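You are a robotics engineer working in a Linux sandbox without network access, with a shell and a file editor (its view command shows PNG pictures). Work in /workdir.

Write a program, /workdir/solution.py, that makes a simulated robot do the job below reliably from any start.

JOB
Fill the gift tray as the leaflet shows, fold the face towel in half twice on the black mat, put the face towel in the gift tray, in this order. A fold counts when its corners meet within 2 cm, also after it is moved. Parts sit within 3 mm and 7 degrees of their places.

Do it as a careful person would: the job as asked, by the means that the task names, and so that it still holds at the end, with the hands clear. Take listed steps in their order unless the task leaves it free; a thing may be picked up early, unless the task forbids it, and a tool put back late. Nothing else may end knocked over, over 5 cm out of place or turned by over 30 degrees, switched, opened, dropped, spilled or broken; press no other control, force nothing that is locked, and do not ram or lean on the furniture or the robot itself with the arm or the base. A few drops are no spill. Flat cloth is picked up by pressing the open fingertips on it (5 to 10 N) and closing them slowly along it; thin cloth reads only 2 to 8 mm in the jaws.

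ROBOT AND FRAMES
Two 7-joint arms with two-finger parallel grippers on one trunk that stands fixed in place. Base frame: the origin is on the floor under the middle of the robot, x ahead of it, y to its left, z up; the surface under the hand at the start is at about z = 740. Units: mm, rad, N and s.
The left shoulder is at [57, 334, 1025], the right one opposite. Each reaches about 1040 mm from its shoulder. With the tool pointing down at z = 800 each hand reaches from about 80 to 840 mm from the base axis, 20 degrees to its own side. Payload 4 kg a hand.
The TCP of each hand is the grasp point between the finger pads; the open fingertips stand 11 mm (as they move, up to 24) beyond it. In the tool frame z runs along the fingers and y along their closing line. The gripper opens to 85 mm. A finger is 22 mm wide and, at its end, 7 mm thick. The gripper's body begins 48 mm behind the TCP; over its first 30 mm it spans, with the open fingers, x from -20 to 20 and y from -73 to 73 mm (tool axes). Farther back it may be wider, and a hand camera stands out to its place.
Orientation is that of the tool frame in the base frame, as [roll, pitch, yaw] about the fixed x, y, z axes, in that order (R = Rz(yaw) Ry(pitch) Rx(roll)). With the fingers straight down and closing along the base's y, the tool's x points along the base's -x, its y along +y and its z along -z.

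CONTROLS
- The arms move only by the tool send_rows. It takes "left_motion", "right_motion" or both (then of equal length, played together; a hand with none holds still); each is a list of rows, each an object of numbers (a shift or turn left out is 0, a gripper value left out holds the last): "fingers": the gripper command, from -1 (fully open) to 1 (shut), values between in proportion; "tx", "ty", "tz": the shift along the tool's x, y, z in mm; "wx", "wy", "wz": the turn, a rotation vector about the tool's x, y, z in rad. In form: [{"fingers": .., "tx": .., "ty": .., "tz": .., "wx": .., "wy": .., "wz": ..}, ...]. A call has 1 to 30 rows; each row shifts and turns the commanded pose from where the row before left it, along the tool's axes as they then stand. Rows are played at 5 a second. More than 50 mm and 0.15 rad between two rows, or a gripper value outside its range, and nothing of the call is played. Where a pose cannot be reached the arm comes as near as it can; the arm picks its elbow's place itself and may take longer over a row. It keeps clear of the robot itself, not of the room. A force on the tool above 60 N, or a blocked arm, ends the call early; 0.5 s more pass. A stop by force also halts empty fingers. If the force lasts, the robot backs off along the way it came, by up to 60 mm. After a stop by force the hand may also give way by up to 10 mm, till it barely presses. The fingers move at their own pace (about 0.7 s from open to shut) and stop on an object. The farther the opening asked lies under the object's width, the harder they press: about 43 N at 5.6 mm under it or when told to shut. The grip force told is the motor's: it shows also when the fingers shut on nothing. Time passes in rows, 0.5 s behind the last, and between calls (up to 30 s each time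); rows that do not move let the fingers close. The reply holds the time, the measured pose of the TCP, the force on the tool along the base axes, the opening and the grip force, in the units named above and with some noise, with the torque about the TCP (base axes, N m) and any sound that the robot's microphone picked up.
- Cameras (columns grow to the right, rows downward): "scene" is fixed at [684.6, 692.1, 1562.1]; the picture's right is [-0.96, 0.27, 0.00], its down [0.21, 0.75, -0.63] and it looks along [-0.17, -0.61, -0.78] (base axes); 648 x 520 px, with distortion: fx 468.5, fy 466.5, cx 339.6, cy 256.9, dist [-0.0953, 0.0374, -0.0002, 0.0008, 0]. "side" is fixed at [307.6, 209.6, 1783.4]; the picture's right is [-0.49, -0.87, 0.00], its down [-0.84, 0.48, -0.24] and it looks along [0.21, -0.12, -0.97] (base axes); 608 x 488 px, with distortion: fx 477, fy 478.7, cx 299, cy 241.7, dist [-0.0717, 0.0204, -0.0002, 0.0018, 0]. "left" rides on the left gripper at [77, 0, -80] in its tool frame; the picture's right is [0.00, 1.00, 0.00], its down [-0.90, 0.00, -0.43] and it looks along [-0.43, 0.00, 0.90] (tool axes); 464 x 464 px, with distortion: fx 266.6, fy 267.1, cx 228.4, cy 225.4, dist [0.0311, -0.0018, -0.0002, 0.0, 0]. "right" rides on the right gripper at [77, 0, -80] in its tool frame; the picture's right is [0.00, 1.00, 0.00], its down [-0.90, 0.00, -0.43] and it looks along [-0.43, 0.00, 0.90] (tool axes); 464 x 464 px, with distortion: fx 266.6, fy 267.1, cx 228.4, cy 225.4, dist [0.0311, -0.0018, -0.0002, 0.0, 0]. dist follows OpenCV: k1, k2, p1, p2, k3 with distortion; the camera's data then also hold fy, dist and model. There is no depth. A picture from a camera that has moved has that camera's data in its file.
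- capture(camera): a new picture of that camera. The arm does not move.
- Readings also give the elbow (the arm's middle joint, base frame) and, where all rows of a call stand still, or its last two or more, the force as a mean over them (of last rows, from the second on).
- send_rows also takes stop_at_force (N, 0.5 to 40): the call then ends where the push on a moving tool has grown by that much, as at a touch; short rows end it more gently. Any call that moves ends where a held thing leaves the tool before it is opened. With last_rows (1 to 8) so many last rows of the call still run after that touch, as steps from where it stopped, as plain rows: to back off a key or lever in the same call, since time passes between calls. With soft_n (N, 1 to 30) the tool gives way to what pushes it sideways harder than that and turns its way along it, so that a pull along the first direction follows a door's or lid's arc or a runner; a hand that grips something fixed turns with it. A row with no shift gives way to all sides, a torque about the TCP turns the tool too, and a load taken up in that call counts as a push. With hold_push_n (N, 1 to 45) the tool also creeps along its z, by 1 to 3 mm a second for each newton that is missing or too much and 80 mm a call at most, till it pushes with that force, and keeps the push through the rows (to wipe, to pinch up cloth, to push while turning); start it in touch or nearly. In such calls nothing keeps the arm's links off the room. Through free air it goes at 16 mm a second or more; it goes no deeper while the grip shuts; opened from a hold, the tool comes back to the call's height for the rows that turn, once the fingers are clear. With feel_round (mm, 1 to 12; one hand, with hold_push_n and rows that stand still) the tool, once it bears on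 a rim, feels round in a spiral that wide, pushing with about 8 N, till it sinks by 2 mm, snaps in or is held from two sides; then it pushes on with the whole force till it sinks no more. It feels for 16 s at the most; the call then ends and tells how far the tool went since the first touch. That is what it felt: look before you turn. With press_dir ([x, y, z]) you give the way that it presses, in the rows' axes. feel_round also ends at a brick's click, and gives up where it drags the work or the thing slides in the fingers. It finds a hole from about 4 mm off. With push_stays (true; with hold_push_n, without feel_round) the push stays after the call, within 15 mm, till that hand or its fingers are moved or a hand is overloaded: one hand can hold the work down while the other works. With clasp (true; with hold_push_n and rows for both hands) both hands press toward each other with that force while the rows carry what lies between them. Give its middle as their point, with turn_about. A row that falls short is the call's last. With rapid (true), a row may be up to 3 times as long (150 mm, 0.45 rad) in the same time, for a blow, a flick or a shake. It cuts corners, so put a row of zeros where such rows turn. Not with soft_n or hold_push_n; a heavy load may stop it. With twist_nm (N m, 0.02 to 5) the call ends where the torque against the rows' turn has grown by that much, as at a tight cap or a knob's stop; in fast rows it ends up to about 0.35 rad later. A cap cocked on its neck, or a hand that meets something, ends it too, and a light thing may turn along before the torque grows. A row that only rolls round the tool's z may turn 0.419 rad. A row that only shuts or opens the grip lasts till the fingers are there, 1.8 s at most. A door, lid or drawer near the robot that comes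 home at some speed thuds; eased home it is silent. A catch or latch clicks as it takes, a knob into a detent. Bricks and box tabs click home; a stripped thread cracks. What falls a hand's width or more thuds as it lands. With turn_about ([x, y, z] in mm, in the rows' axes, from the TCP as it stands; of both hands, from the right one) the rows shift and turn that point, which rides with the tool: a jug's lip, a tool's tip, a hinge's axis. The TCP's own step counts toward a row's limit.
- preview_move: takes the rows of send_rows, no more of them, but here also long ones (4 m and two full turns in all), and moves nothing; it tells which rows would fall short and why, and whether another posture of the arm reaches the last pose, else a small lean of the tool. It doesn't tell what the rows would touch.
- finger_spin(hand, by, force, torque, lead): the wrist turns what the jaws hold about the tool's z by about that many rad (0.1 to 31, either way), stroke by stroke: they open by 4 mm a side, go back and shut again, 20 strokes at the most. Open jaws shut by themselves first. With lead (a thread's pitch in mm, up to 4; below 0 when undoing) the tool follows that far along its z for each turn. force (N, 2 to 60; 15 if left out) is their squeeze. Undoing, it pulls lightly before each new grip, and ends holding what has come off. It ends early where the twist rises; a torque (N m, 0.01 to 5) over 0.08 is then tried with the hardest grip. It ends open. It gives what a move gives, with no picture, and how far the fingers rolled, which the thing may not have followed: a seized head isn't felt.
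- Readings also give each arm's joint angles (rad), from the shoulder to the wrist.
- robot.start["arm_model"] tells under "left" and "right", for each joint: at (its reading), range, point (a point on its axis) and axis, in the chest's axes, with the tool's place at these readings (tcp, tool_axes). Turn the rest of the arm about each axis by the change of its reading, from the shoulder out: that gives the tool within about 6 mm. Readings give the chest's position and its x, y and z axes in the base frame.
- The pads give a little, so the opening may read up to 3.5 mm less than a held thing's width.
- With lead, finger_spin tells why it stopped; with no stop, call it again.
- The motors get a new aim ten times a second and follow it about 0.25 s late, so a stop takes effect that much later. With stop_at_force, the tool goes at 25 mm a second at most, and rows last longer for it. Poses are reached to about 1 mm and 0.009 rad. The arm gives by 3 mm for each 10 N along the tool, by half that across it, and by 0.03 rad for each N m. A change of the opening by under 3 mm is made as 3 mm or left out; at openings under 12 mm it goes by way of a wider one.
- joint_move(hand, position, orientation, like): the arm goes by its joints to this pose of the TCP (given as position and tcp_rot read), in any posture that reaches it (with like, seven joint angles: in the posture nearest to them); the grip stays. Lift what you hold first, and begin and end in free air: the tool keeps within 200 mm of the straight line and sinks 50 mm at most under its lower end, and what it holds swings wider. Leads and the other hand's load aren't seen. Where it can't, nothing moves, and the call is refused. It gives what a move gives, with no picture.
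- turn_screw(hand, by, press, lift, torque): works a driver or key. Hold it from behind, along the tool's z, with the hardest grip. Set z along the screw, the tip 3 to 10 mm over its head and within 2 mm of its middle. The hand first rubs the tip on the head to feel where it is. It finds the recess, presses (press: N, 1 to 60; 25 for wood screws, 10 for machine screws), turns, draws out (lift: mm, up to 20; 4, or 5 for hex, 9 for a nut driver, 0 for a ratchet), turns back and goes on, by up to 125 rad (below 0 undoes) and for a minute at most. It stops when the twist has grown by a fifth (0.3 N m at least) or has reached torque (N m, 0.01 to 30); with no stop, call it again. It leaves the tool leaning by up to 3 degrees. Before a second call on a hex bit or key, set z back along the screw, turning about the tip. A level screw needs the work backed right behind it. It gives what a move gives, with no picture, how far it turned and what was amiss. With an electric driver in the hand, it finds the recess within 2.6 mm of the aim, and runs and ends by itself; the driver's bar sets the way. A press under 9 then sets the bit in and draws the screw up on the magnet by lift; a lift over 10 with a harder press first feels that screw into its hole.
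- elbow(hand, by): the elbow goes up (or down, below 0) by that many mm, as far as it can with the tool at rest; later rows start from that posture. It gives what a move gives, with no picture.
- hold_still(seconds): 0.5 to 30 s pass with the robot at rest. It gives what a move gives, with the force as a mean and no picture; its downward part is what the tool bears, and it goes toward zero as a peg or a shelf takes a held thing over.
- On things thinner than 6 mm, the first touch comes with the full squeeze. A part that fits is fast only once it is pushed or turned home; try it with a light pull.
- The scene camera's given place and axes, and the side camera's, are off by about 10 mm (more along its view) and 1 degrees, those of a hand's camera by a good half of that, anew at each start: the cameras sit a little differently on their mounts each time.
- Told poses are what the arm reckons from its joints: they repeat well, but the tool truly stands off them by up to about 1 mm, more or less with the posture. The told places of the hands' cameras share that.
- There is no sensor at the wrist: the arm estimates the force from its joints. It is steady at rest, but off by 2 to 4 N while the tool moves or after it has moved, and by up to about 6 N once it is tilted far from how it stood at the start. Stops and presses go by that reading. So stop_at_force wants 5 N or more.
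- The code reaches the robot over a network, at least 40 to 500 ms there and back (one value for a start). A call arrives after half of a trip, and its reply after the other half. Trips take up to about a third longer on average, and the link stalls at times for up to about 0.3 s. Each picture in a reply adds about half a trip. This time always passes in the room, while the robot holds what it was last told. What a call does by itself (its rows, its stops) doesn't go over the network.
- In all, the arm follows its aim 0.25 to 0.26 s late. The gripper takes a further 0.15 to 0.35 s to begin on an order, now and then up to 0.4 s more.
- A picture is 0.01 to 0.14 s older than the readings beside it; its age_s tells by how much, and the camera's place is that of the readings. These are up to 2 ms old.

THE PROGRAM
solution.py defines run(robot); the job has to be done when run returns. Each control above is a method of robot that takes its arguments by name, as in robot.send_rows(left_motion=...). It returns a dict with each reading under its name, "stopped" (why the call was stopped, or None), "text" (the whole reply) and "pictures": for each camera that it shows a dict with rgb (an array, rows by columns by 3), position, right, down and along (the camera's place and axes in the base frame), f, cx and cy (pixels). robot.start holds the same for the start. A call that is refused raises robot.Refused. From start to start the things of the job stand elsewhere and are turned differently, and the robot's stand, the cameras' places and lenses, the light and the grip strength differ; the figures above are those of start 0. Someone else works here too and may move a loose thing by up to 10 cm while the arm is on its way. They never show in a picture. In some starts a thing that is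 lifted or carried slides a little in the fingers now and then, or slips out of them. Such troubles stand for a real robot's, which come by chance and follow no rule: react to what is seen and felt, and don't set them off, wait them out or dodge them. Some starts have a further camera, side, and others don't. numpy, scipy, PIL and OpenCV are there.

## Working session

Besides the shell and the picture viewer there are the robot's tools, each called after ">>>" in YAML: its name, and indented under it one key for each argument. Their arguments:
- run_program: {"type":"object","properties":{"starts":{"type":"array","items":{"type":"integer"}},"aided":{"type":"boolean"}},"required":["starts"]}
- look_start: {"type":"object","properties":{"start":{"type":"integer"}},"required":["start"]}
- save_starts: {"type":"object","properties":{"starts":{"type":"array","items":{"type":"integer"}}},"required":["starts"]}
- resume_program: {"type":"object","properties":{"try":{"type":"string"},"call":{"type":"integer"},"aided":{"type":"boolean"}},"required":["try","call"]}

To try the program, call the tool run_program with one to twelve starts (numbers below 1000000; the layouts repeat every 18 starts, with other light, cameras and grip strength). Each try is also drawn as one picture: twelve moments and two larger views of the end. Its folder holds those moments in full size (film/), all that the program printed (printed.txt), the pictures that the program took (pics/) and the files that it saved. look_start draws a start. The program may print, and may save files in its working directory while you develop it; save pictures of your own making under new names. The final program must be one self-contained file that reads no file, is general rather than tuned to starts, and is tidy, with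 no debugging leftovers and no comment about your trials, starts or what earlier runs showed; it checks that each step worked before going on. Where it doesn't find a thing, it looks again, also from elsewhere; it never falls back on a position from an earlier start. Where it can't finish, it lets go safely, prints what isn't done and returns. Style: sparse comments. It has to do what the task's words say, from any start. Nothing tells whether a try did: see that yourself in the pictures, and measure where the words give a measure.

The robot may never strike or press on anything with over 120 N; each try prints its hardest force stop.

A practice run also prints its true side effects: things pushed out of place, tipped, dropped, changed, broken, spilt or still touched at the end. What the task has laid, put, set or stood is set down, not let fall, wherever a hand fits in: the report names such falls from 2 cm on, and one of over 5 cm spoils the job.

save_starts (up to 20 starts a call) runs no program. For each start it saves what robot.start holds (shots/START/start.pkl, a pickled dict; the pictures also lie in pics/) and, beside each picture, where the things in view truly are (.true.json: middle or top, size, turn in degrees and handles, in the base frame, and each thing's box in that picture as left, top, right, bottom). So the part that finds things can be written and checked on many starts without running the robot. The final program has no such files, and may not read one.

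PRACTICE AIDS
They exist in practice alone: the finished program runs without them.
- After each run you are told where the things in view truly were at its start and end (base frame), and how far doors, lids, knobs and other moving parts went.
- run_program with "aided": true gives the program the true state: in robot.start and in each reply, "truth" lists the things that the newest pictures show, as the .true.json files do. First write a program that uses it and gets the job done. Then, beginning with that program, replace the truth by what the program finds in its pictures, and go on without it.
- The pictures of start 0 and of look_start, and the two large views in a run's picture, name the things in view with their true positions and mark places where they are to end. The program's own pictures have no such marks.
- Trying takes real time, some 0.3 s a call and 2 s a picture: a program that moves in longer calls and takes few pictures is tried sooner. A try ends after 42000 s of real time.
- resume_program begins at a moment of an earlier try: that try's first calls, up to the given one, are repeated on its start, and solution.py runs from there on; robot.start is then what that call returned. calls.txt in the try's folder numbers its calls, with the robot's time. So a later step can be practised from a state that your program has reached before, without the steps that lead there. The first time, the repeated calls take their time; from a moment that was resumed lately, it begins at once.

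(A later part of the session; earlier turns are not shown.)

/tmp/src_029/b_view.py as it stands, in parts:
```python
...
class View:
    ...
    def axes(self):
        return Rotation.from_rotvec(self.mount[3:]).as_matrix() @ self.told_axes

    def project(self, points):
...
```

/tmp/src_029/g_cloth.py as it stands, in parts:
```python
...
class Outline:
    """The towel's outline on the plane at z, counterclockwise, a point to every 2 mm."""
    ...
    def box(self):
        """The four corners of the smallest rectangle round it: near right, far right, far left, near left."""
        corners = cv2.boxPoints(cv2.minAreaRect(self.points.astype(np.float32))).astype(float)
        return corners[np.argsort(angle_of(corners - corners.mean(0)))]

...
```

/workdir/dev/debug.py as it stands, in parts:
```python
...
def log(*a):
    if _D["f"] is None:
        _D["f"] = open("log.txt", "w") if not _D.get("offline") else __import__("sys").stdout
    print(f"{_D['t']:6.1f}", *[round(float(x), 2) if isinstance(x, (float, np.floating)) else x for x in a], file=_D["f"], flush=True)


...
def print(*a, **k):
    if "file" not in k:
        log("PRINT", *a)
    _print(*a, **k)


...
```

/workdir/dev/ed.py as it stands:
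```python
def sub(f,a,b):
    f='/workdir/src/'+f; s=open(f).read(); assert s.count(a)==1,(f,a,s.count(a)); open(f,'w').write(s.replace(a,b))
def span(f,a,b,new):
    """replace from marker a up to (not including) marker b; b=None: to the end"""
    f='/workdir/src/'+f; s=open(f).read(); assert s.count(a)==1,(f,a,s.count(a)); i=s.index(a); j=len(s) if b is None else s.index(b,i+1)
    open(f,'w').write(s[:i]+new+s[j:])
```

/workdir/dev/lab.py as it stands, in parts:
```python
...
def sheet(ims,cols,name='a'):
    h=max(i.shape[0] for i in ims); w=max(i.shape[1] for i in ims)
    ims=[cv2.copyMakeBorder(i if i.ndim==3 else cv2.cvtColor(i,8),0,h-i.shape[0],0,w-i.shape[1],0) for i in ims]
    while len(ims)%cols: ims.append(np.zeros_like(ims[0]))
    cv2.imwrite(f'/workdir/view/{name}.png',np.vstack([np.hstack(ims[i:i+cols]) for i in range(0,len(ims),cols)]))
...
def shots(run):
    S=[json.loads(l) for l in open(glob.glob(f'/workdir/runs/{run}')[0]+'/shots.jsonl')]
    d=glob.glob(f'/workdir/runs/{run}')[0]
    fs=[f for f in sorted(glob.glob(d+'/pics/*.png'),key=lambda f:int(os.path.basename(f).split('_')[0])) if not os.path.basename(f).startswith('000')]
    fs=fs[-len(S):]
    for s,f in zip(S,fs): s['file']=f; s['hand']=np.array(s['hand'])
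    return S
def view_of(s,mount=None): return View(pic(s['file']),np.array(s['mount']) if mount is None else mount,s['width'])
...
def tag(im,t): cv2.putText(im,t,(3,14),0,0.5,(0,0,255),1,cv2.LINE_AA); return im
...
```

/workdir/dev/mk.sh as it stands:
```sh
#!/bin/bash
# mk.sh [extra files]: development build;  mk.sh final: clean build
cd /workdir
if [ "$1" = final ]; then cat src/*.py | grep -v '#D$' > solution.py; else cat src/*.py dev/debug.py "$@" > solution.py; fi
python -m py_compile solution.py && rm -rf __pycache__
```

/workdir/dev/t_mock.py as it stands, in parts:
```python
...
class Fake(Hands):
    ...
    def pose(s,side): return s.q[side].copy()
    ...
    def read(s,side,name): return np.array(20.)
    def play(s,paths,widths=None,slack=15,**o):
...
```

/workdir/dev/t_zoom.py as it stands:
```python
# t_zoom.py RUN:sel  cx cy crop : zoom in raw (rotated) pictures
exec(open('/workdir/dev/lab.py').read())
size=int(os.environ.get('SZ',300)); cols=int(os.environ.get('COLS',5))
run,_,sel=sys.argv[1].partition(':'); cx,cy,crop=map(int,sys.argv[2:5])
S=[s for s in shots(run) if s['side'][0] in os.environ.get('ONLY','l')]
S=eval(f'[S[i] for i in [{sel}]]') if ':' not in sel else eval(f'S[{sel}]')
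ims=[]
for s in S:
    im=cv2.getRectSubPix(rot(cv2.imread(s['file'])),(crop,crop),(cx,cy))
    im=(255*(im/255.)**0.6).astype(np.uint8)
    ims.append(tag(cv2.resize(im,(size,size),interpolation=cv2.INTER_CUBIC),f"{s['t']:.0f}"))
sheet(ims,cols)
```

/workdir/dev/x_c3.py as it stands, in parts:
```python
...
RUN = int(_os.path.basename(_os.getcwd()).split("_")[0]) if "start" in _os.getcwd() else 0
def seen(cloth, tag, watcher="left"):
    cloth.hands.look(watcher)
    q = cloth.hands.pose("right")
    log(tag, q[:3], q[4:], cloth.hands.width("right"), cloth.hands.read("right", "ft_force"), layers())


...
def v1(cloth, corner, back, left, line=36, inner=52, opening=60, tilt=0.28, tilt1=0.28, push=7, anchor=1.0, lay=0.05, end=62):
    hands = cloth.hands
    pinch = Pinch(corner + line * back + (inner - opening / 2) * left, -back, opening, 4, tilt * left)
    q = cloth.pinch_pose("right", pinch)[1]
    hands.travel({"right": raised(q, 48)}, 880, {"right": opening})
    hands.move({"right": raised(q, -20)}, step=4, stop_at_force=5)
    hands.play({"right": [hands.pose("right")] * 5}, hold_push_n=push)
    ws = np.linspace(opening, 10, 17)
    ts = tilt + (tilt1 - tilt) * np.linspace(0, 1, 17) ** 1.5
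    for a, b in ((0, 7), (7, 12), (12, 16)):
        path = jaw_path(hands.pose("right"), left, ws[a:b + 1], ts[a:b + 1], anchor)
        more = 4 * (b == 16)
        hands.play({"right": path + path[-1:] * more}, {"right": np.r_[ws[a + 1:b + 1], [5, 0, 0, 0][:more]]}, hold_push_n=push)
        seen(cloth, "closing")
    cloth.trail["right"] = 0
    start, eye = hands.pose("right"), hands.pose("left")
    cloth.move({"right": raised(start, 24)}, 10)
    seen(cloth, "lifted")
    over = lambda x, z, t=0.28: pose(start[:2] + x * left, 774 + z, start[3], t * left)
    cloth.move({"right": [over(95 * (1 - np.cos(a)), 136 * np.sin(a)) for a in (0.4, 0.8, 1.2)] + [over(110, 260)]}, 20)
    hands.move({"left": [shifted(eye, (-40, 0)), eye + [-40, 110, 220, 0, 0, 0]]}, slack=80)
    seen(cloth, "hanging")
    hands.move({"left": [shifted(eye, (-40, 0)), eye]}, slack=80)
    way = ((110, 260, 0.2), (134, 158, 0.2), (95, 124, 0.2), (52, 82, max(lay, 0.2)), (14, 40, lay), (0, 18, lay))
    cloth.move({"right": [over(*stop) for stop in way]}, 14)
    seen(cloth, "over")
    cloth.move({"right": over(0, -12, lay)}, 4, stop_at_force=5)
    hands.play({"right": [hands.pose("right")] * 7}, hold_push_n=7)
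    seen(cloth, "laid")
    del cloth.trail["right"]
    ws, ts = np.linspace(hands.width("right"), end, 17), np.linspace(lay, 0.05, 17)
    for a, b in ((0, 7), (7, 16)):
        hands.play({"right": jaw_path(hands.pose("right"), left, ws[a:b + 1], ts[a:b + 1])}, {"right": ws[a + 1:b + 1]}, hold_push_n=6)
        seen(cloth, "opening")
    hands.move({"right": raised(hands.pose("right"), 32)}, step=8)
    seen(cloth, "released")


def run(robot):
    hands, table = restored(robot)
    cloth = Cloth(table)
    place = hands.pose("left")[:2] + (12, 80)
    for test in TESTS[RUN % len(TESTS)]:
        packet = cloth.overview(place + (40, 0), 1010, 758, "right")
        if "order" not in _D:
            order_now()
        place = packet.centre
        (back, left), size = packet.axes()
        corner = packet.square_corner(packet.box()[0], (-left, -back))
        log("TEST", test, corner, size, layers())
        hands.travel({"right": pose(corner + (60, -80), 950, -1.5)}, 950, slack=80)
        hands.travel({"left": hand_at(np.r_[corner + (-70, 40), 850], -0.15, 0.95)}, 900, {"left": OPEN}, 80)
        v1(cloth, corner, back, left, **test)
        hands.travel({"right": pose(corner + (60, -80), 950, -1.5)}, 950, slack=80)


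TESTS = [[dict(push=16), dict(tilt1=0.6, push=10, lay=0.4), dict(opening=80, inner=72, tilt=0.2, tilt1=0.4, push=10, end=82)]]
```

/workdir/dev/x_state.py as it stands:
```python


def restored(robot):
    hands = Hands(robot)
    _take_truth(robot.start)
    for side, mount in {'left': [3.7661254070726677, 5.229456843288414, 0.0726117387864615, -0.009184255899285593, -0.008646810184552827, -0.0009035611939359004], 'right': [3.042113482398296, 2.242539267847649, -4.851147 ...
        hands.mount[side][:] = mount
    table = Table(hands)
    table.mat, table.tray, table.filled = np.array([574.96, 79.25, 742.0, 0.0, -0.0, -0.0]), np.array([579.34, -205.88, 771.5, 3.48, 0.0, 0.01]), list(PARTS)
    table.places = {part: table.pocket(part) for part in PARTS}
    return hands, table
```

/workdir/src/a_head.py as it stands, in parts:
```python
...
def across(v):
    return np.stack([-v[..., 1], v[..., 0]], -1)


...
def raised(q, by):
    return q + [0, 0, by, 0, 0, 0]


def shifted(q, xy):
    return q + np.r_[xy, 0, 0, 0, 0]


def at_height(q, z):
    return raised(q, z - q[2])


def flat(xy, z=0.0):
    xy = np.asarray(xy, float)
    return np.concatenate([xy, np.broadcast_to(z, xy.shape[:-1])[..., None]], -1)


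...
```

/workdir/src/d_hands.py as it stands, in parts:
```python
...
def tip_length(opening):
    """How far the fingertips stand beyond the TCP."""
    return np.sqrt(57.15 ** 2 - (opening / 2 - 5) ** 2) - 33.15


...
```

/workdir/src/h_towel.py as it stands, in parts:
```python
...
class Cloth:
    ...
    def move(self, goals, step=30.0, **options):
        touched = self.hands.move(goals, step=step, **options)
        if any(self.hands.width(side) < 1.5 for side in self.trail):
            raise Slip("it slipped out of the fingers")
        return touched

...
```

```bash
cd /workdir && cat dev/t_at.py | head -30; cat > dev/t_fin.py <<'EOF'
# t_fin.py RUN [indices]: raw zoom of the picture that each tray inspection used
exec(open('/workdir/dev/lab.py').read())
import re
size=int(os.environ.get('SZ',300)); cols=int(os.environ.get('COLS',6)); span=int(os.environ.get('SPAN',115))
ims=[]
for f in sorted(glob.glob(f'/workdir/runs/{sys.argv[1]}*/log.txt')):
    run=f.split('/')[-2]; S=None; laid=False
    for l in open(f):
        if '   laid' in l: laid=True
        if ' STRIP ' in l: laid=False
        if ' PACKET ' in l and laid==(os.environ.get('MAT') is None):
            S=S or shots(run); t=float(l.split()[0]); s=min((s for s in S if s['side']!='scene'),key=lambda s:abs(s['t']-t))
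            v=view_of(s); o=Outline(v,np.array(s['hand'][:2]),758); ways,sz=o.axes(); left=ways[sz.argmax()]
            c=np.array(s['truth']['face towel']['own_corners']); left=left*np.sign((o.centre-c[:,:2].mean(0))@left); back=-across(left)
            g=np.linspace(-span,span,size); xy=o.box().mean(0)-g[None,:,None]*left-g[:,None,None]*back
            im=cv2.remap(cv2.imread(s['file']),v.project(flat(xy,758)).astype(np.float32),None,cv2.INTER_CUBIC)
            a=re.findall(r'\((-?\d+) (-?\d+) -?\d+\)',l)
            ims.append(tag(im,f"s{run.split('start')[1]} {t:.0f} "+' '.join(','.join(p) for p in a)))
if len(sys.argv)>2: ims=[ims[int(i)] for i in sys.argv[2:]]
sheet(ims,cols); print(len(ims))
EOF
SZ=320 COLS=5 python dev/t_fin.py 030 0 1 2 4 5 6 7 8 9 10 11 12 13 14 15 16 17 18 19 21 22 23 24 25 26
```

```text
# t_at.py RUN:t,t,t ... : crops round the towel with true corners
exec(open('/workdir/dev/lab.py').read())
size=int(os.environ.get('SZ',380)); cols=int(os.environ.get('COLS',4)); span=float(os.environ.get('SPAN',260))
ims=[]
for arg in sys.argv[1:]:
    run,_,sel=arg.partition(':'); S=shots(run)
    for t in sel.split(','):
        side=t[-1] if t[-1] in 'lrs' else 'lrs'; t=float(t.rstrip('lrs'))
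        s=min((s for s in S if s['side'][0] in side),key=lambda s:abs(s['t']-t)); v=View(pic(s['file']),np.array(s['mount']),s['width'])
        tw=s['truth']['face towel']; C=np.array(tw['own_corners'],float); c=(C.mean(0)+tw['centre'])/2
        uv=v.project(c); n=min(span*v.lens[0,0]/((c-v.eye)@v.axes[2]),460); k=size/n; sg=1 if s['side']=='scene' else -1
        uv=np.clip(uv,n/2,np.array(v.val.shape[::-1])-n/2)
        M=np.array([[sg*k,0,size/2-sg*k*uv[0]],[0,sg*k,size/2-sg*k*uv[1]]])
        im=cv2.warpAffine(cv2.imread(s['file']),M,(size,size),flags=cv2.INTER_CUBIC)
        for i,p in enumerate(v.project(C)):
            p=np.round(M@np.r_[p,1]).astype(int); cv2.circle(im,tuple(p),2,(0,0,255),-1); cv2.putText(im,'ABCD'[i],tuple(p+[3,-3]),0,0.4,(255,0,0),1,cv2.LINE_AA)
        ims.append(tag(im,f"{run.split('start')[-1]} {s['t']:.0f}{s['side'][0]}"))
sheet(ims,cols); print(len(ims))
25
```

View /workdir/view/a.png

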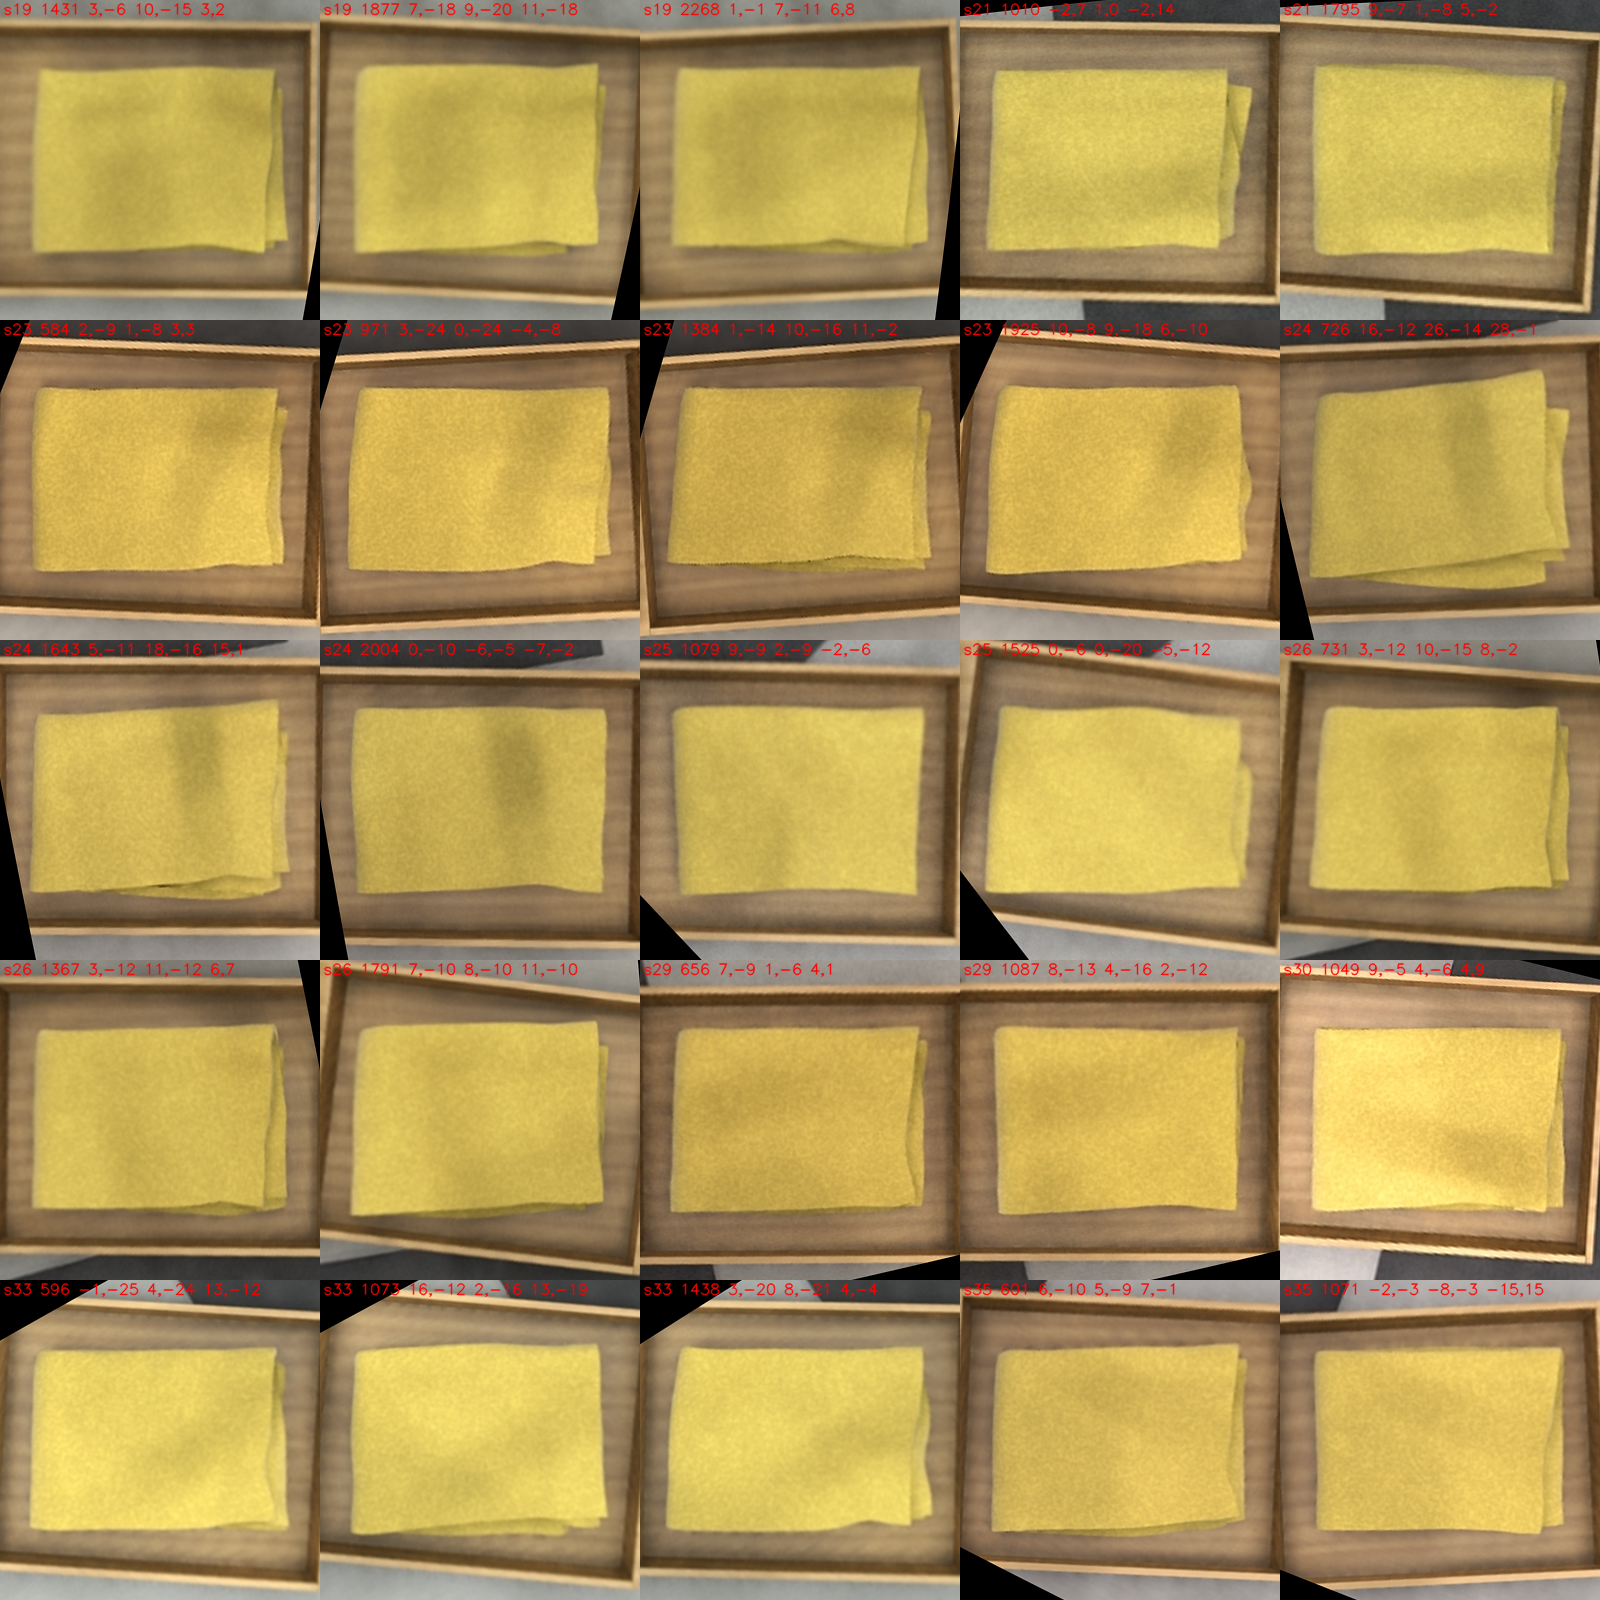

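```bash
cd /workdir && python - <<'EOF'
exec(open('/workdir/dev/ed.py').read())
f='/workdir/dev/x_c3.py'
s=open(f).read()
s=s.replace('''    seen(cloth, "released")
''','''    seen(cloth, "released")
    q = pose(start[:2] + 8 * left, 810, start[3], 0.0 * left)
    hands.move({"right": [at_height(hands.pose("right"), 815), raised(q, 5)]}, {"right": 10.0}, step=12)
    hands.move({"right": raised(q, -40)}, step=4, stop_at_force=5)
    hands.play({"right": [hands.pose("right")] * 4}, hold_push_n=6)
    ws = np.linspace(10, 70, 19)
    for a, b in ((0, 6), (6, 12), (12, 18)):
        here = hands.pose("right")
        hands.play({"right": [shifted(raised(here, tip_length(w) - tip_length(ws[a])), (ws[a] - w) / 2 * left) for w in ws[a + 1:b + 1]]}, {"right": ws[a + 1:b + 1]}, hold_push_n=6)
        seen(cloth, "stroke")
    hands.move({"right": raised(hands.pose("right"), 32)}, step=8)
    seen(cloth, "stroked")
''')
s=s.replace('''        seen(cloth, "closing")
''','''        if a: seen(cloth, "closing")
''').replace('''    seen(cloth, "lifted")
''','').replace('''    seen(cloth, "over")
''','').replace('''        seen(cloth, "opening")
''','''        if a: seen(cloth, "opening")
''')
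s=s[:s.index('TESTS = [[')]+'TESTS = [[dict(push=16), dict(push=11, anchor=0), dict(push=11, anchor=0, line=50)]]\n'
open(f,'w').write(s)
EOF
dev/mk.sh dev/x_state.py dev/x_c3.py && echo ok
```

```text
ok
```

>>> resume_program:
  try: "030_start23"
  call: 280
  aided: true

```text
start 23: the program ran to its end; ended at 751 s after 117 calls; force stops 0; side effects: none; picture: runs/033_start23/film.png
truly, at the start (base frame, mm): gift tray middle [580.0, -205.0, 756.0], turned 109.0 degrees; face cream jar middle [484.0, 408.0, 762.0], turned 98.0 degrees; serum bottle middle [702.0, 334.0, 784.0], turned -96.0 degrees; wrapped soap middle [603.0, 354.0, 765.0], turned -63.0 degrees; lip balm middle [546.0, 332.0, 773.0], turned 15.0 degrees; roll-on perfume middle [678.0, 385.0, 780.0], turned 13.0 degrees; face towel middle [546.0, 150.0, 760.0], its own corners [[470.0, 143.0, 745.0], [538.0, 49.0, 746.0], [664.0, 240.0, 745.0], [439.0, 163.0, 769.0]], 31% lying open; black mat top [575.0, 80.0, 742.0], turned 90.0 degrees; gift tray top [610.0, -194.0, 746.0], turned -71.0 degrees; saddle hook middle [506.0, 485.0, 771.0], turned -90.0 degrees; rack post middle [655.0, 505.0, 818.0], turned 90.0 degrees; saddle hook middle [506.0, 530.0, 771.0], turned -90.0 degrees; hook holder middle [528.0, 530.0, 760.0], turned -90.0 degrees; saddle hook middle [506.0, 575.0, 771.0], turned -90.0 degrees; rack post middle [655.0, 575.0, 818.0], turned 90.0 degrees
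truly, at the end (base frame, mm): gift tray middle [581.0, -210.0, 756.0], turned 109.0 degrees; face cream jar middle [490.0, -311.0, 774.0], turned 56.0 degrees; serum bottle middle [445.0, -177.0, 798.0], turned -136.0 degrees; wrapped soap middle [466.0, -239.0, 778.0], turned -71.0 degrees; lip balm middle [476.0, -269.0, 786.0], turned -25.0 degrees; roll-on perfume middle [456.0, -209.0, 793.0], turned -29.0 degrees; face towel middle [528.0, -11.0, 755.0], its own corners [[496.0, -93.0, 753.0], [498.0, -113.0, 753.0], [493.0, -111.0, 767.0], [484.0, -95.0, 777.0]], 27% lying open; black mat top [575.0, 80.0, 742.0], turned 90.0 degrees; gift tray top [612.0, -199.0, 746.0], turned -71.0 degrees; yellow nail polish middle [506.0, -455.0, 774.0], turned -90.0 degrees; blue nail polish middle [572.0, -455.0, 774.0], turned -90.0 degrees; beige foundation bottle middle [638.0, -455.0, 776.0], turned -90.0 degrees; lipstick cap middle [440.0, -455.0, 760.0], turned 90.0 degrees; cream foundation bottle middle [704.0, -455.0, 776.0], turned -90.0 degrees; teal nail polish middle [572.0, -520.0, 774.0], turned -90.0 degrees; lipstick cap middle [506.0, -520.0, 760.0], turned 90.0 degrees
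```

```bash
cd /workdir; grep -v overview runs/033_start23/log.txt | cut -c1-170; SZ=280 COLS=5 python dev/t_zoom.py 033_start23:0:30 245 275 150
```

```text
 530.1 TEST {'push': 16} [453.57 -38.27] [130.03 182.93] [459 -32 745] (0 -1 7) (-2 -5 12) (-5 11 23) MAX 16
 551.0 closing [492.9  -4.5 771.1] [0.01 0.29] 22.4 [-0.3 -4.2 15.6] [465  -8 748] (2 -7 6) (1 -8 26) (-3 12 35) MAX 20
 553.3 closing [493.7   2.  773.8] [0.02 0.28] 12.5 [ 0.  -4.  16.6] [466   4 754] (3 -10 2) (5 -13 26) (-1 9 31) MAX 23
 561.2 hanging [ 496.1  111.3 1033.7] [0.   0.28] 11.2 [-0.2 -0.3 -0.8] [ 479  100 1004] (-7 3 12) (-3 -2 37) (-9 23 42) MAX 26
 573.0 laid [493.9   2.  781.3] [0.   0.05] 11.2 [-0.9 -1.1  6.8] [476 -17 757] (-6 7 9) (-1 9 36) (-10 30 34) MAX 32
 577.4 opening [493.9 -20.6 770.8] [0.   0.06] 62.7 [-0.7  2.1  5.8] [475 -17 750] (-6 -13 11) (-7 -14 24) (-10 16 37) MAX 30
 579.2 released [493.5 -22.5 800.2] [-0.    0.05] 62.4 [-0.3  0.2 -0.5] [471 -19 747] (1 -21 8) (-1 -24 18) (-9 -3 36) MAX 24
 587.0 stroke [494.1   1.7 780.1] [-0.  0.] 30.4 [-1.1  2.6  4.9] [471 -28 751] (2 -21 4) (0 -22 17) (-4 -3 25) MAX 22
 588.8 stroke [494.2  -8.6 776.8] [-0. -0.] 50.8 [-0.7  1.2  4.5] [471 -31 747] (4 -23 -2) (0 -26 4) (-5 -12 20) MAX 26
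 590.7 stroke [493.7 -19.1 770. ] [-0.  0.] 70.3 [-1.5  0.3  5. ] [470 -28 751] (4 -23 -1) (1 -25 8) (-6 -6 24) MAX 25
 592.5 stroked [493.9 -20.1 799.7] [-0.  0.] 70.0 [-0.6 -0.5 -1.3] [470 -29 749] (5 -24 -1) (1 -26 7) (-7 -11 23) MAX 26
 605.6 TEST {'push': 11, 'anchor': 0} [464.27 -54.91] [131.09 180.59] [470 -29 749] (5 -24 -1) (1 -26 7) (-7 -11 23) MAX 26
 628.6 closing [498.2 -27.7 771.5] [-0.04  0.29] 22.8 [-1.1  3.2 11.8] [475 -37 753] (1 -5 1) (-2 -8 29) (-11 10 29) MAX 20
 631.0 closing [498.5 -28.5 773.3] [-0.04  0.29] 12.5 [-0.3  2.5 11.5] [474 -34 758] (1 -4 1) (1 -8 31) (-9 7 25) MAX 18
 638.7 hanging [ 480.1   80.6 1033.1] [-0.05  0.27] 11.6 [-0.7  1.  -1.5] [ 455   76 1018] (2 -4 1) (2 -9 30) (-8 7 25) MAX 19
 650.3 laid [499.9 -28.1 779.3] [-0.    0.05] 11.6 [ 0.1 -1.5  6.3] [476 -38 762] (2 -3 3) (-1 -1 33) (-10 12 25) MAX 19
 654.7 opening [503.8 -50.9 770.4] [-0.01  0.05] 62.4 [-1.3  3.4  4.8] [482 -51 752] (-1 -17 9) (-8 -13 20) (-13 5 26) MAX 25
 656.5 released [502.9 -52.8 799.4] [-0.    0.05] 61.7 [ 0.  -0.2 -1.7] [482 -55 751] (3 -21 2) (-4 -19 12) (-12 -3 23) MAX 23
 664.3 stroke [499.6 -27.9 779.7] [0.   0.01] 30.4 [-0.2  1.6  3.4] [483 -59 751] (0 -21 4) (-5 -17 17) (-9 1 26) MAX 24
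 666.6 stroke [501.2 -39.2 776. ] [0. 0.] 50.8 [-1.2  0.3  5.2] [484 -60 747] (2 -22 -2) (-4 -20 11) (-9 -9 18) MAX 22
 668.5 stroke [502.6 -48.9 770.1] [0.   0.01] 71.0 [-0.3  1.2  3.5] [484 -59 752] (1 -21 0) (-4 -19 12) (-13 0 23) MAX 25
 670.3 stroked [503.  -50.4 800.1] [-0.    0.01] 70.0 [-0.3  0.6 -1. ] [485 -62 750] (2 -22 1) (-4 -20 11) (-14 -4 21) MAX 24
 683.0 TEST {'push': 11, 'anchor': 0, 'line': 50} [473.2 -84.9] [133.08 181.59] [485 -62 750] (2 -22 1) (-4 -20 11) (-14 -4 21) MAX 24
 705.3 closing [520.6 -54.2 771. ] [-0.06  0.29] 23.1 [-2.2  3.4 12.1] [488 -69 757] (2 -7 1) (-7 1 30) (-12 14 27) MAX 25
 707.9 closing [521.3 -54.  773.8] [-0.05  0.29] 11.2 [-2.1  4.  13.1] [489 -69 761] (6 -7 -2) (-11 1 28) (-12 13 25) MAX 27
 715.4 hanging [ 500.8   53.6 1033.8] [-0.06  0.27] 10.6 [-0.1 -0.6 -0.6] [ 469   39 1022] (5 -7 -3) (-12 1 27) (-15 20 22) MAX 34
 727.2 laid [521.8 -53.6 778.1] [-0.01  0.05] 9.9 [-0.8 -2.1  6.1] [491 -71 765] (6 -7 0) (-13 4 28) (-16 22 22) MAX 36
 731.5 opening [526.3 -75.3 770.4] [-0.01  0.06] 62.4 [-1.6  1.4  5.4] [489 -77 757] (1 -20 8) (-5 -13 24) (-11 2 22) MAX 25
 733.4 released [526.  -78.3 799.6] [-0.01  0.05] 62.4 [ 0.8  0.2 -0.5] [490 -81 753] (3 -21 0) (-5 -19 16) (-14 -2 21) MAX 25
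 741.6 stroke [522.6 -54.3 779.2] [0.   0.01] 29.7 [-1.   1.5  4.9] [494 -90 754] (0 -20 2) (-3 -16 18) (-10 2 26) MAX 24
 743.4 stroke [524.1 -64.3 776.6] [-0.    0.01] 48.5 [0.  0.8 5.4] [496 -95 751] (2 -20 2) (-2 -17 16) (-10 -2 24) MAX 22
 745.2 stroke [526.1 -73.9 770.1] [-0.    0.01] 70.0 [0.2 2.6 5.6] [497 -91 756] (2 -21 3) (-3 -17 19) (-10 -1 24) MAX 23
 747.0 stroked [526.4 -75.5 800.3] [-0.  0.] 70.0 [ 0.7 -0.1 -0.1] [496 -93 753] (2 -20 0) (-3 -18 14) (-12 -2 24) MAX 23
```

View /workdir/view/a.png

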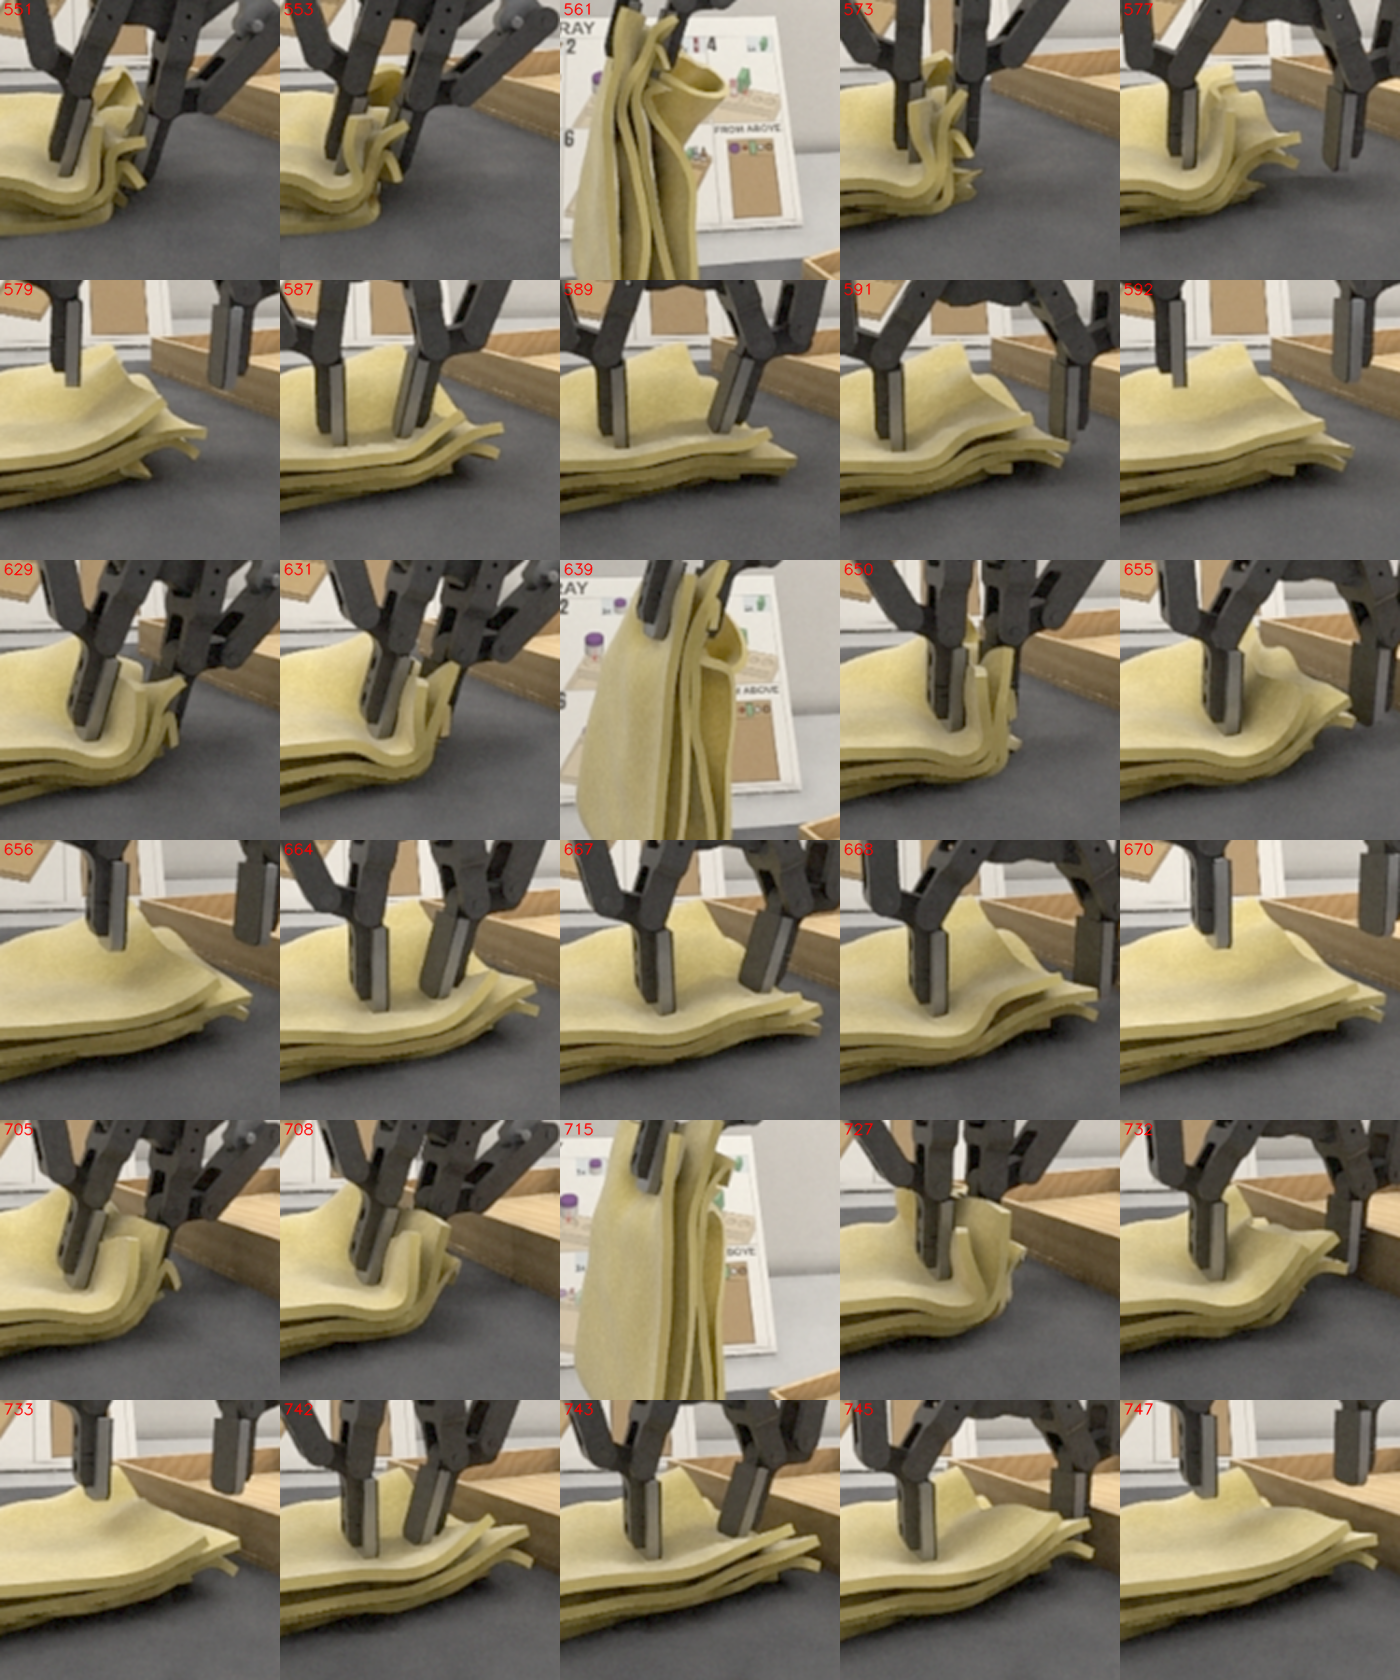

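```bash
cd /workdir && python - <<'EOF'
f='/workdir/dev/x_c3.py'
s=open(f).read()
a=s.index('    q = pose(start[:2] + 8 * left'); b=s.index('def run(robot)')
s=s[:a]+'\n\n'+s[b:]
s=s.replace('ws = np.linspace(opening, 10, 17)','ws = np.linspace(opening, 10, 11)').replace('np.linspace(0, 1, 17) ** 1.5','np.linspace(0, 1, 11) ** 1.5').replace('((0, 7), (7, 12), (12, 16))','((0, 7), (7, 10))').replace('(b == 16)','(b == 10)').replace('if a: seen(cloth, "closing")','seen(cloth, "closing")')
s=s[:s.index('TESTS = [[')]+'''TESTS = [[dict(anchor=0, inner=34, opening=42, tilt=0.38, tilt1=0.38, end=52, line=36)],
         [dict(anchor=0, inner=41, opening=49, tilt=0.33, tilt1=0.33, end=56, line=36)],
         [dict(anchor=0, inner=38, opening=46, tilt=0.35, tilt1=0.35, end=54, line=58)]]
'''
open(f,'w').write(s)
EOF
dev/mk.sh dev/x_state.py dev/x_c3.py && echo ok
```

```text
ok
```

>>> resume_program:
  try: "030_start23"
  call: 280
  aided: true

```text
start 23: the program ran to its end; ended at 583 s after 27 calls; force stops 0; side effects: none; picture: runs/034_start23/film.png
truly, at the start (base frame, mm): gift tray middle [580.0, -205.0, 756.0], turned 109.0 degrees; face cream jar middle [484.0, 408.0, 762.0], turned 98.0 degrees; serum bottle middle [702.0, 334.0, 784.0], turned -96.0 degrees; wrapped soap middle [603.0, 354.0, 765.0], turned -63.0 degrees; lip balm middle [546.0, 332.0, 773.0], turned 15.0 degrees; roll-on perfume middle [678.0, 385.0, 780.0], turned 13.0 degrees; face towel middle [546.0, 150.0, 760.0], its own corners [[470.0, 143.0, 745.0], [538.0, 49.0, 746.0], [664.0, 240.0, 745.0], [439.0, 163.0, 769.0]], 31% lying open; black mat top [575.0, 80.0, 742.0], turned 90.0 degrees; gift tray top [610.0, -194.0, 746.0], turned -71.0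 degrees; saddle hook middle [506.0, 485.0, 771.0], turned -90.0 degrees; rack post middle [655.0, 505.0, 818.0], turned 90.0 degrees; saddle hook middle [506.0, 530.0, 771.0], turned -90.0 degrees; hook holder middle [528.0, 530.0, 760.0], turned -90.0 degrees; saddle hook middle [506.0, 575.0, 771.0], turned -90.0 degrees; rack post middle [655.0, 575.0, 818.0], turned 90.0 degrees
truly, at the end (base frame, mm): gift tray middle [579.0, -205.0, 756.0], turned 109.0 degrees; face cream jar middle [490.0, -308.0, 774.0], turned 57.0 degrees; serum bottle middle [443.0, -175.0, 798.0], turned -135.0 degrees; wrapped soap middle [465.0, -237.0, 778.0], turned -70.0 degrees; lip balm middle [475.0, -266.0, 786.0], turned -24.0 degrees; roll-on perfume middle [454.0, -207.0, 793.0], turned -28.0 degrees; face towel middle [512.0, 41.0, 758.0], its own corners [[427.0, 76.0, 754.0], [462.0, -48.0, 745.0], [461.0, -59.0, 751.0], [458.0, -51.0, 761.0]], 27% lying open; black mat top [575.0, 80.0, 742.0], turned 90.0 degrees; gift tray top [610.0, -194.0, 746.0], turned -71.0 degrees; yellow nail polish middle [506.0, -455.0, 774.0], turned -90.0 degrees; blue nail polish middle [572.0, -455.0, 774.0], turned -90.0 degrees; lipstick cap middle [440.0, -455.0, 760.0], turned 90.0 degrees; beige foundation bottle middle [638.0, -455.0, 776.0], turned -90.0 degrees; cream foundation bottle middle [704.0, -455.0, 776.0], turned -90.0 degrees; lipstick cap middle [506.0, -520.0, 760.0], turned 90.0 degrees; teal nail polish middle [572.0, -520.0, 774.0], turned -90.0 degrees
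```

>>> resume_program:
  try: "030_start23"
  call: 280
  aided: true

```text
start 23: the program ran to its end; ended at 584 s after 27 calls; force stops 0; side effects: none; picture: runs/035_start23/film.png
truly, at the start (base frame, mm): gift tray middle [580.0, -205.0, 756.0], turned 109.0 degrees; face cream jar middle [484.0, 408.0, 762.0], turned 98.0 degrees; serum bottle middle [702.0, 334.0, 784.0], turned -96.0 degrees; wrapped soap middle [603.0, 354.0, 765.0], turned -63.0 degrees; lip balm middle [546.0, 332.0, 773.0], turned 15.0 degrees; roll-on perfume middle [678.0, 385.0, 780.0], turned 13.0 degrees; face towel middle [546.0, 150.0, 760.0], its own corners [[470.0, 143.0, 745.0], [538.0, 49.0, 746.0], [664.0, 240.0, 745.0], [439.0, 163.0, 769.0]], 31% lying open; black mat top [575.0, 80.0, 742.0], turned 90.0 degrees; gift tray top [610.0, -194.0, 746.0], turned -71.0 degrees; saddle hook middle [506.0, 485.0, 771.0], turned -90.0 degrees; rack post middle [655.0, 505.0, 818.0], turned 90.0 degrees; saddle hook middle [506.0, 530.0, 771.0], turned -90.0 degrees; hook holder middle [528.0, 530.0, 760.0], turned -90.0 degrees; saddle hook middle [506.0, 575.0, 771.0], turned -90.0 degrees; rack post middle [655.0, 575.0, 818.0], turned 90.0 degrees
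truly, at the end (base frame, mm): gift tray middle [579.0, -205.0, 756.0], turned 109.0 degrees; face cream jar middle [490.0, -308.0, 774.0], turned 57.0 degrees; serum bottle middle [443.0, -175.0, 798.0], turned -135.0 degrees; wrapped soap middle [465.0, -237.0, 778.0], turned -70.0 degrees; lip balm middle [475.0, -266.0, 786.0], turned -24.0 degrees; roll-on perfume middle [454.0, -207.0, 793.0], turned -28.0 degrees; face towel middle [525.0, 39.0, 758.0], its own corners [[454.0, 78.0, 750.0], [493.0, -52.0, 745.0], [464.0, -53.0, 745.0], [457.0, -41.0, 753.0]], 27% lying open; black mat top [575.0, 80.0, 742.0], turned 90.0 degrees; gift tray top [610.0, -194.0, 746.0], turned -71.0 degrees; yellow nail polish middle [506.0, -455.0, 774.0], turned -90.0 degrees; blue nail polish middle [572.0, -455.0, 774.0], turned -90.0 degrees; lipstick cap middle [440.0, -455.0, 760.0], turned 90.0 degrees; beige foundation bottle middle [638.0, -455.0, 776.0], turned -90.0 degrees; cream foundation bottle middle [704.0, -455.0, 776.0], turned -90.0 degrees; lipstick cap middle [506.0, -520.0, 760.0], turned 90.0 degrees; teal nail polish middle [572.0, -520.0, 774.0], turned -90.0 degrees
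```

>>> resume_program:
  try: "030_start23"
  call: 280
  aided: true

```text
start 23: the program ran to its end; ended at 583 s after 27 calls; force stops 0; side effects: none; picture: runs/036_start23/film.png
truly, at the start (base frame, mm): gift tray middle [580.0, -205.0, 756.0], turned 109.0 degrees; face cream jar middle [484.0, 408.0, 762.0], turned 98.0 degrees; serum bottle middle [702.0, 334.0, 784.0], turned -96.0 degrees; wrapped soap middle [603.0, 354.0, 765.0], turned -63.0 degrees; lip balm middle [546.0, 332.0, 773.0], turned 15.0 degrees; roll-on perfume middle [678.0, 385.0, 780.0], turned 13.0 degrees; face towel middle [546.0, 150.0, 760.0], its own corners [[470.0, 143.0, 745.0], [538.0, 49.0, 746.0], [664.0, 240.0, 745.0], [439.0, 163.0, 769.0]], 31% lying open; black mat top [575.0, 80.0, 742.0], turned 90.0 degrees; gift tray top [610.0, -194.0, 746.0], turned -71.0 degrees; saddle hook middle [506.0, 485.0, 771.0], turned -90.0 degrees; rack post middle [655.0, 505.0, 818.0], turned 90.0 degrees; saddle hook middle [506.0, 530.0, 771.0], turned -90.0 degrees; hook holder middle [528.0, 530.0, 760.0], turned -90.0 degrees; saddle hook middle [506.0, 575.0, 771.0], turned -90.0 degrees; rack post middle [655.0, 575.0, 818.0], turned 90.0 degrees
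truly, at the end (base frame, mm): gift tray middle [579.0, -205.0, 756.0], turned 109.0 degrees; face cream jar middle [490.0, -308.0, 774.0], turned 57.0 degrees; serum bottle middle [443.0, -175.0, 798.0], turned -135.0 degrees; wrapped soap middle [465.0, -237.0, 778.0], turned -70.0 degrees; lip balm middle [475.0, -266.0, 786.0], turned -24.0 degrees; roll-on perfume middle [454.0, -207.0, 793.0], turned -28.0 degrees; face towel middle [513.0, 41.0, 758.0], its own corners [[431.0, 62.0, 754.0], [461.0, -45.0, 745.0], [460.0, -58.0, 750.0], [457.0, -47.0, 761.0]], 26% lying open; black mat top [575.0, 80.0, 742.0], turned 90.0 degrees; gift tray top [610.0, -194.0, 746.0], turned -71.0 degrees; yellow nail polish middle [506.0, -455.0, 774.0], turned -90.0 degrees; blue nail polish middle [572.0, -455.0, 774.0], turned -90.0 degrees; lipstick cap middle [440.0, -455.0, 760.0], turned 90.0 degrees; beige foundation bottle middle [638.0, -455.0, 776.0], turned -90.0 degrees; cream foundation bottle middle [704.0, -455.0, 776.0], turned -90.0 degrees; lipstick cap middle [506.0, -520.0, 760.0], turned 90.0 degrees; teal nail polish middle [572.0, -520.0, 774.0], turned -90.0 degrees
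```

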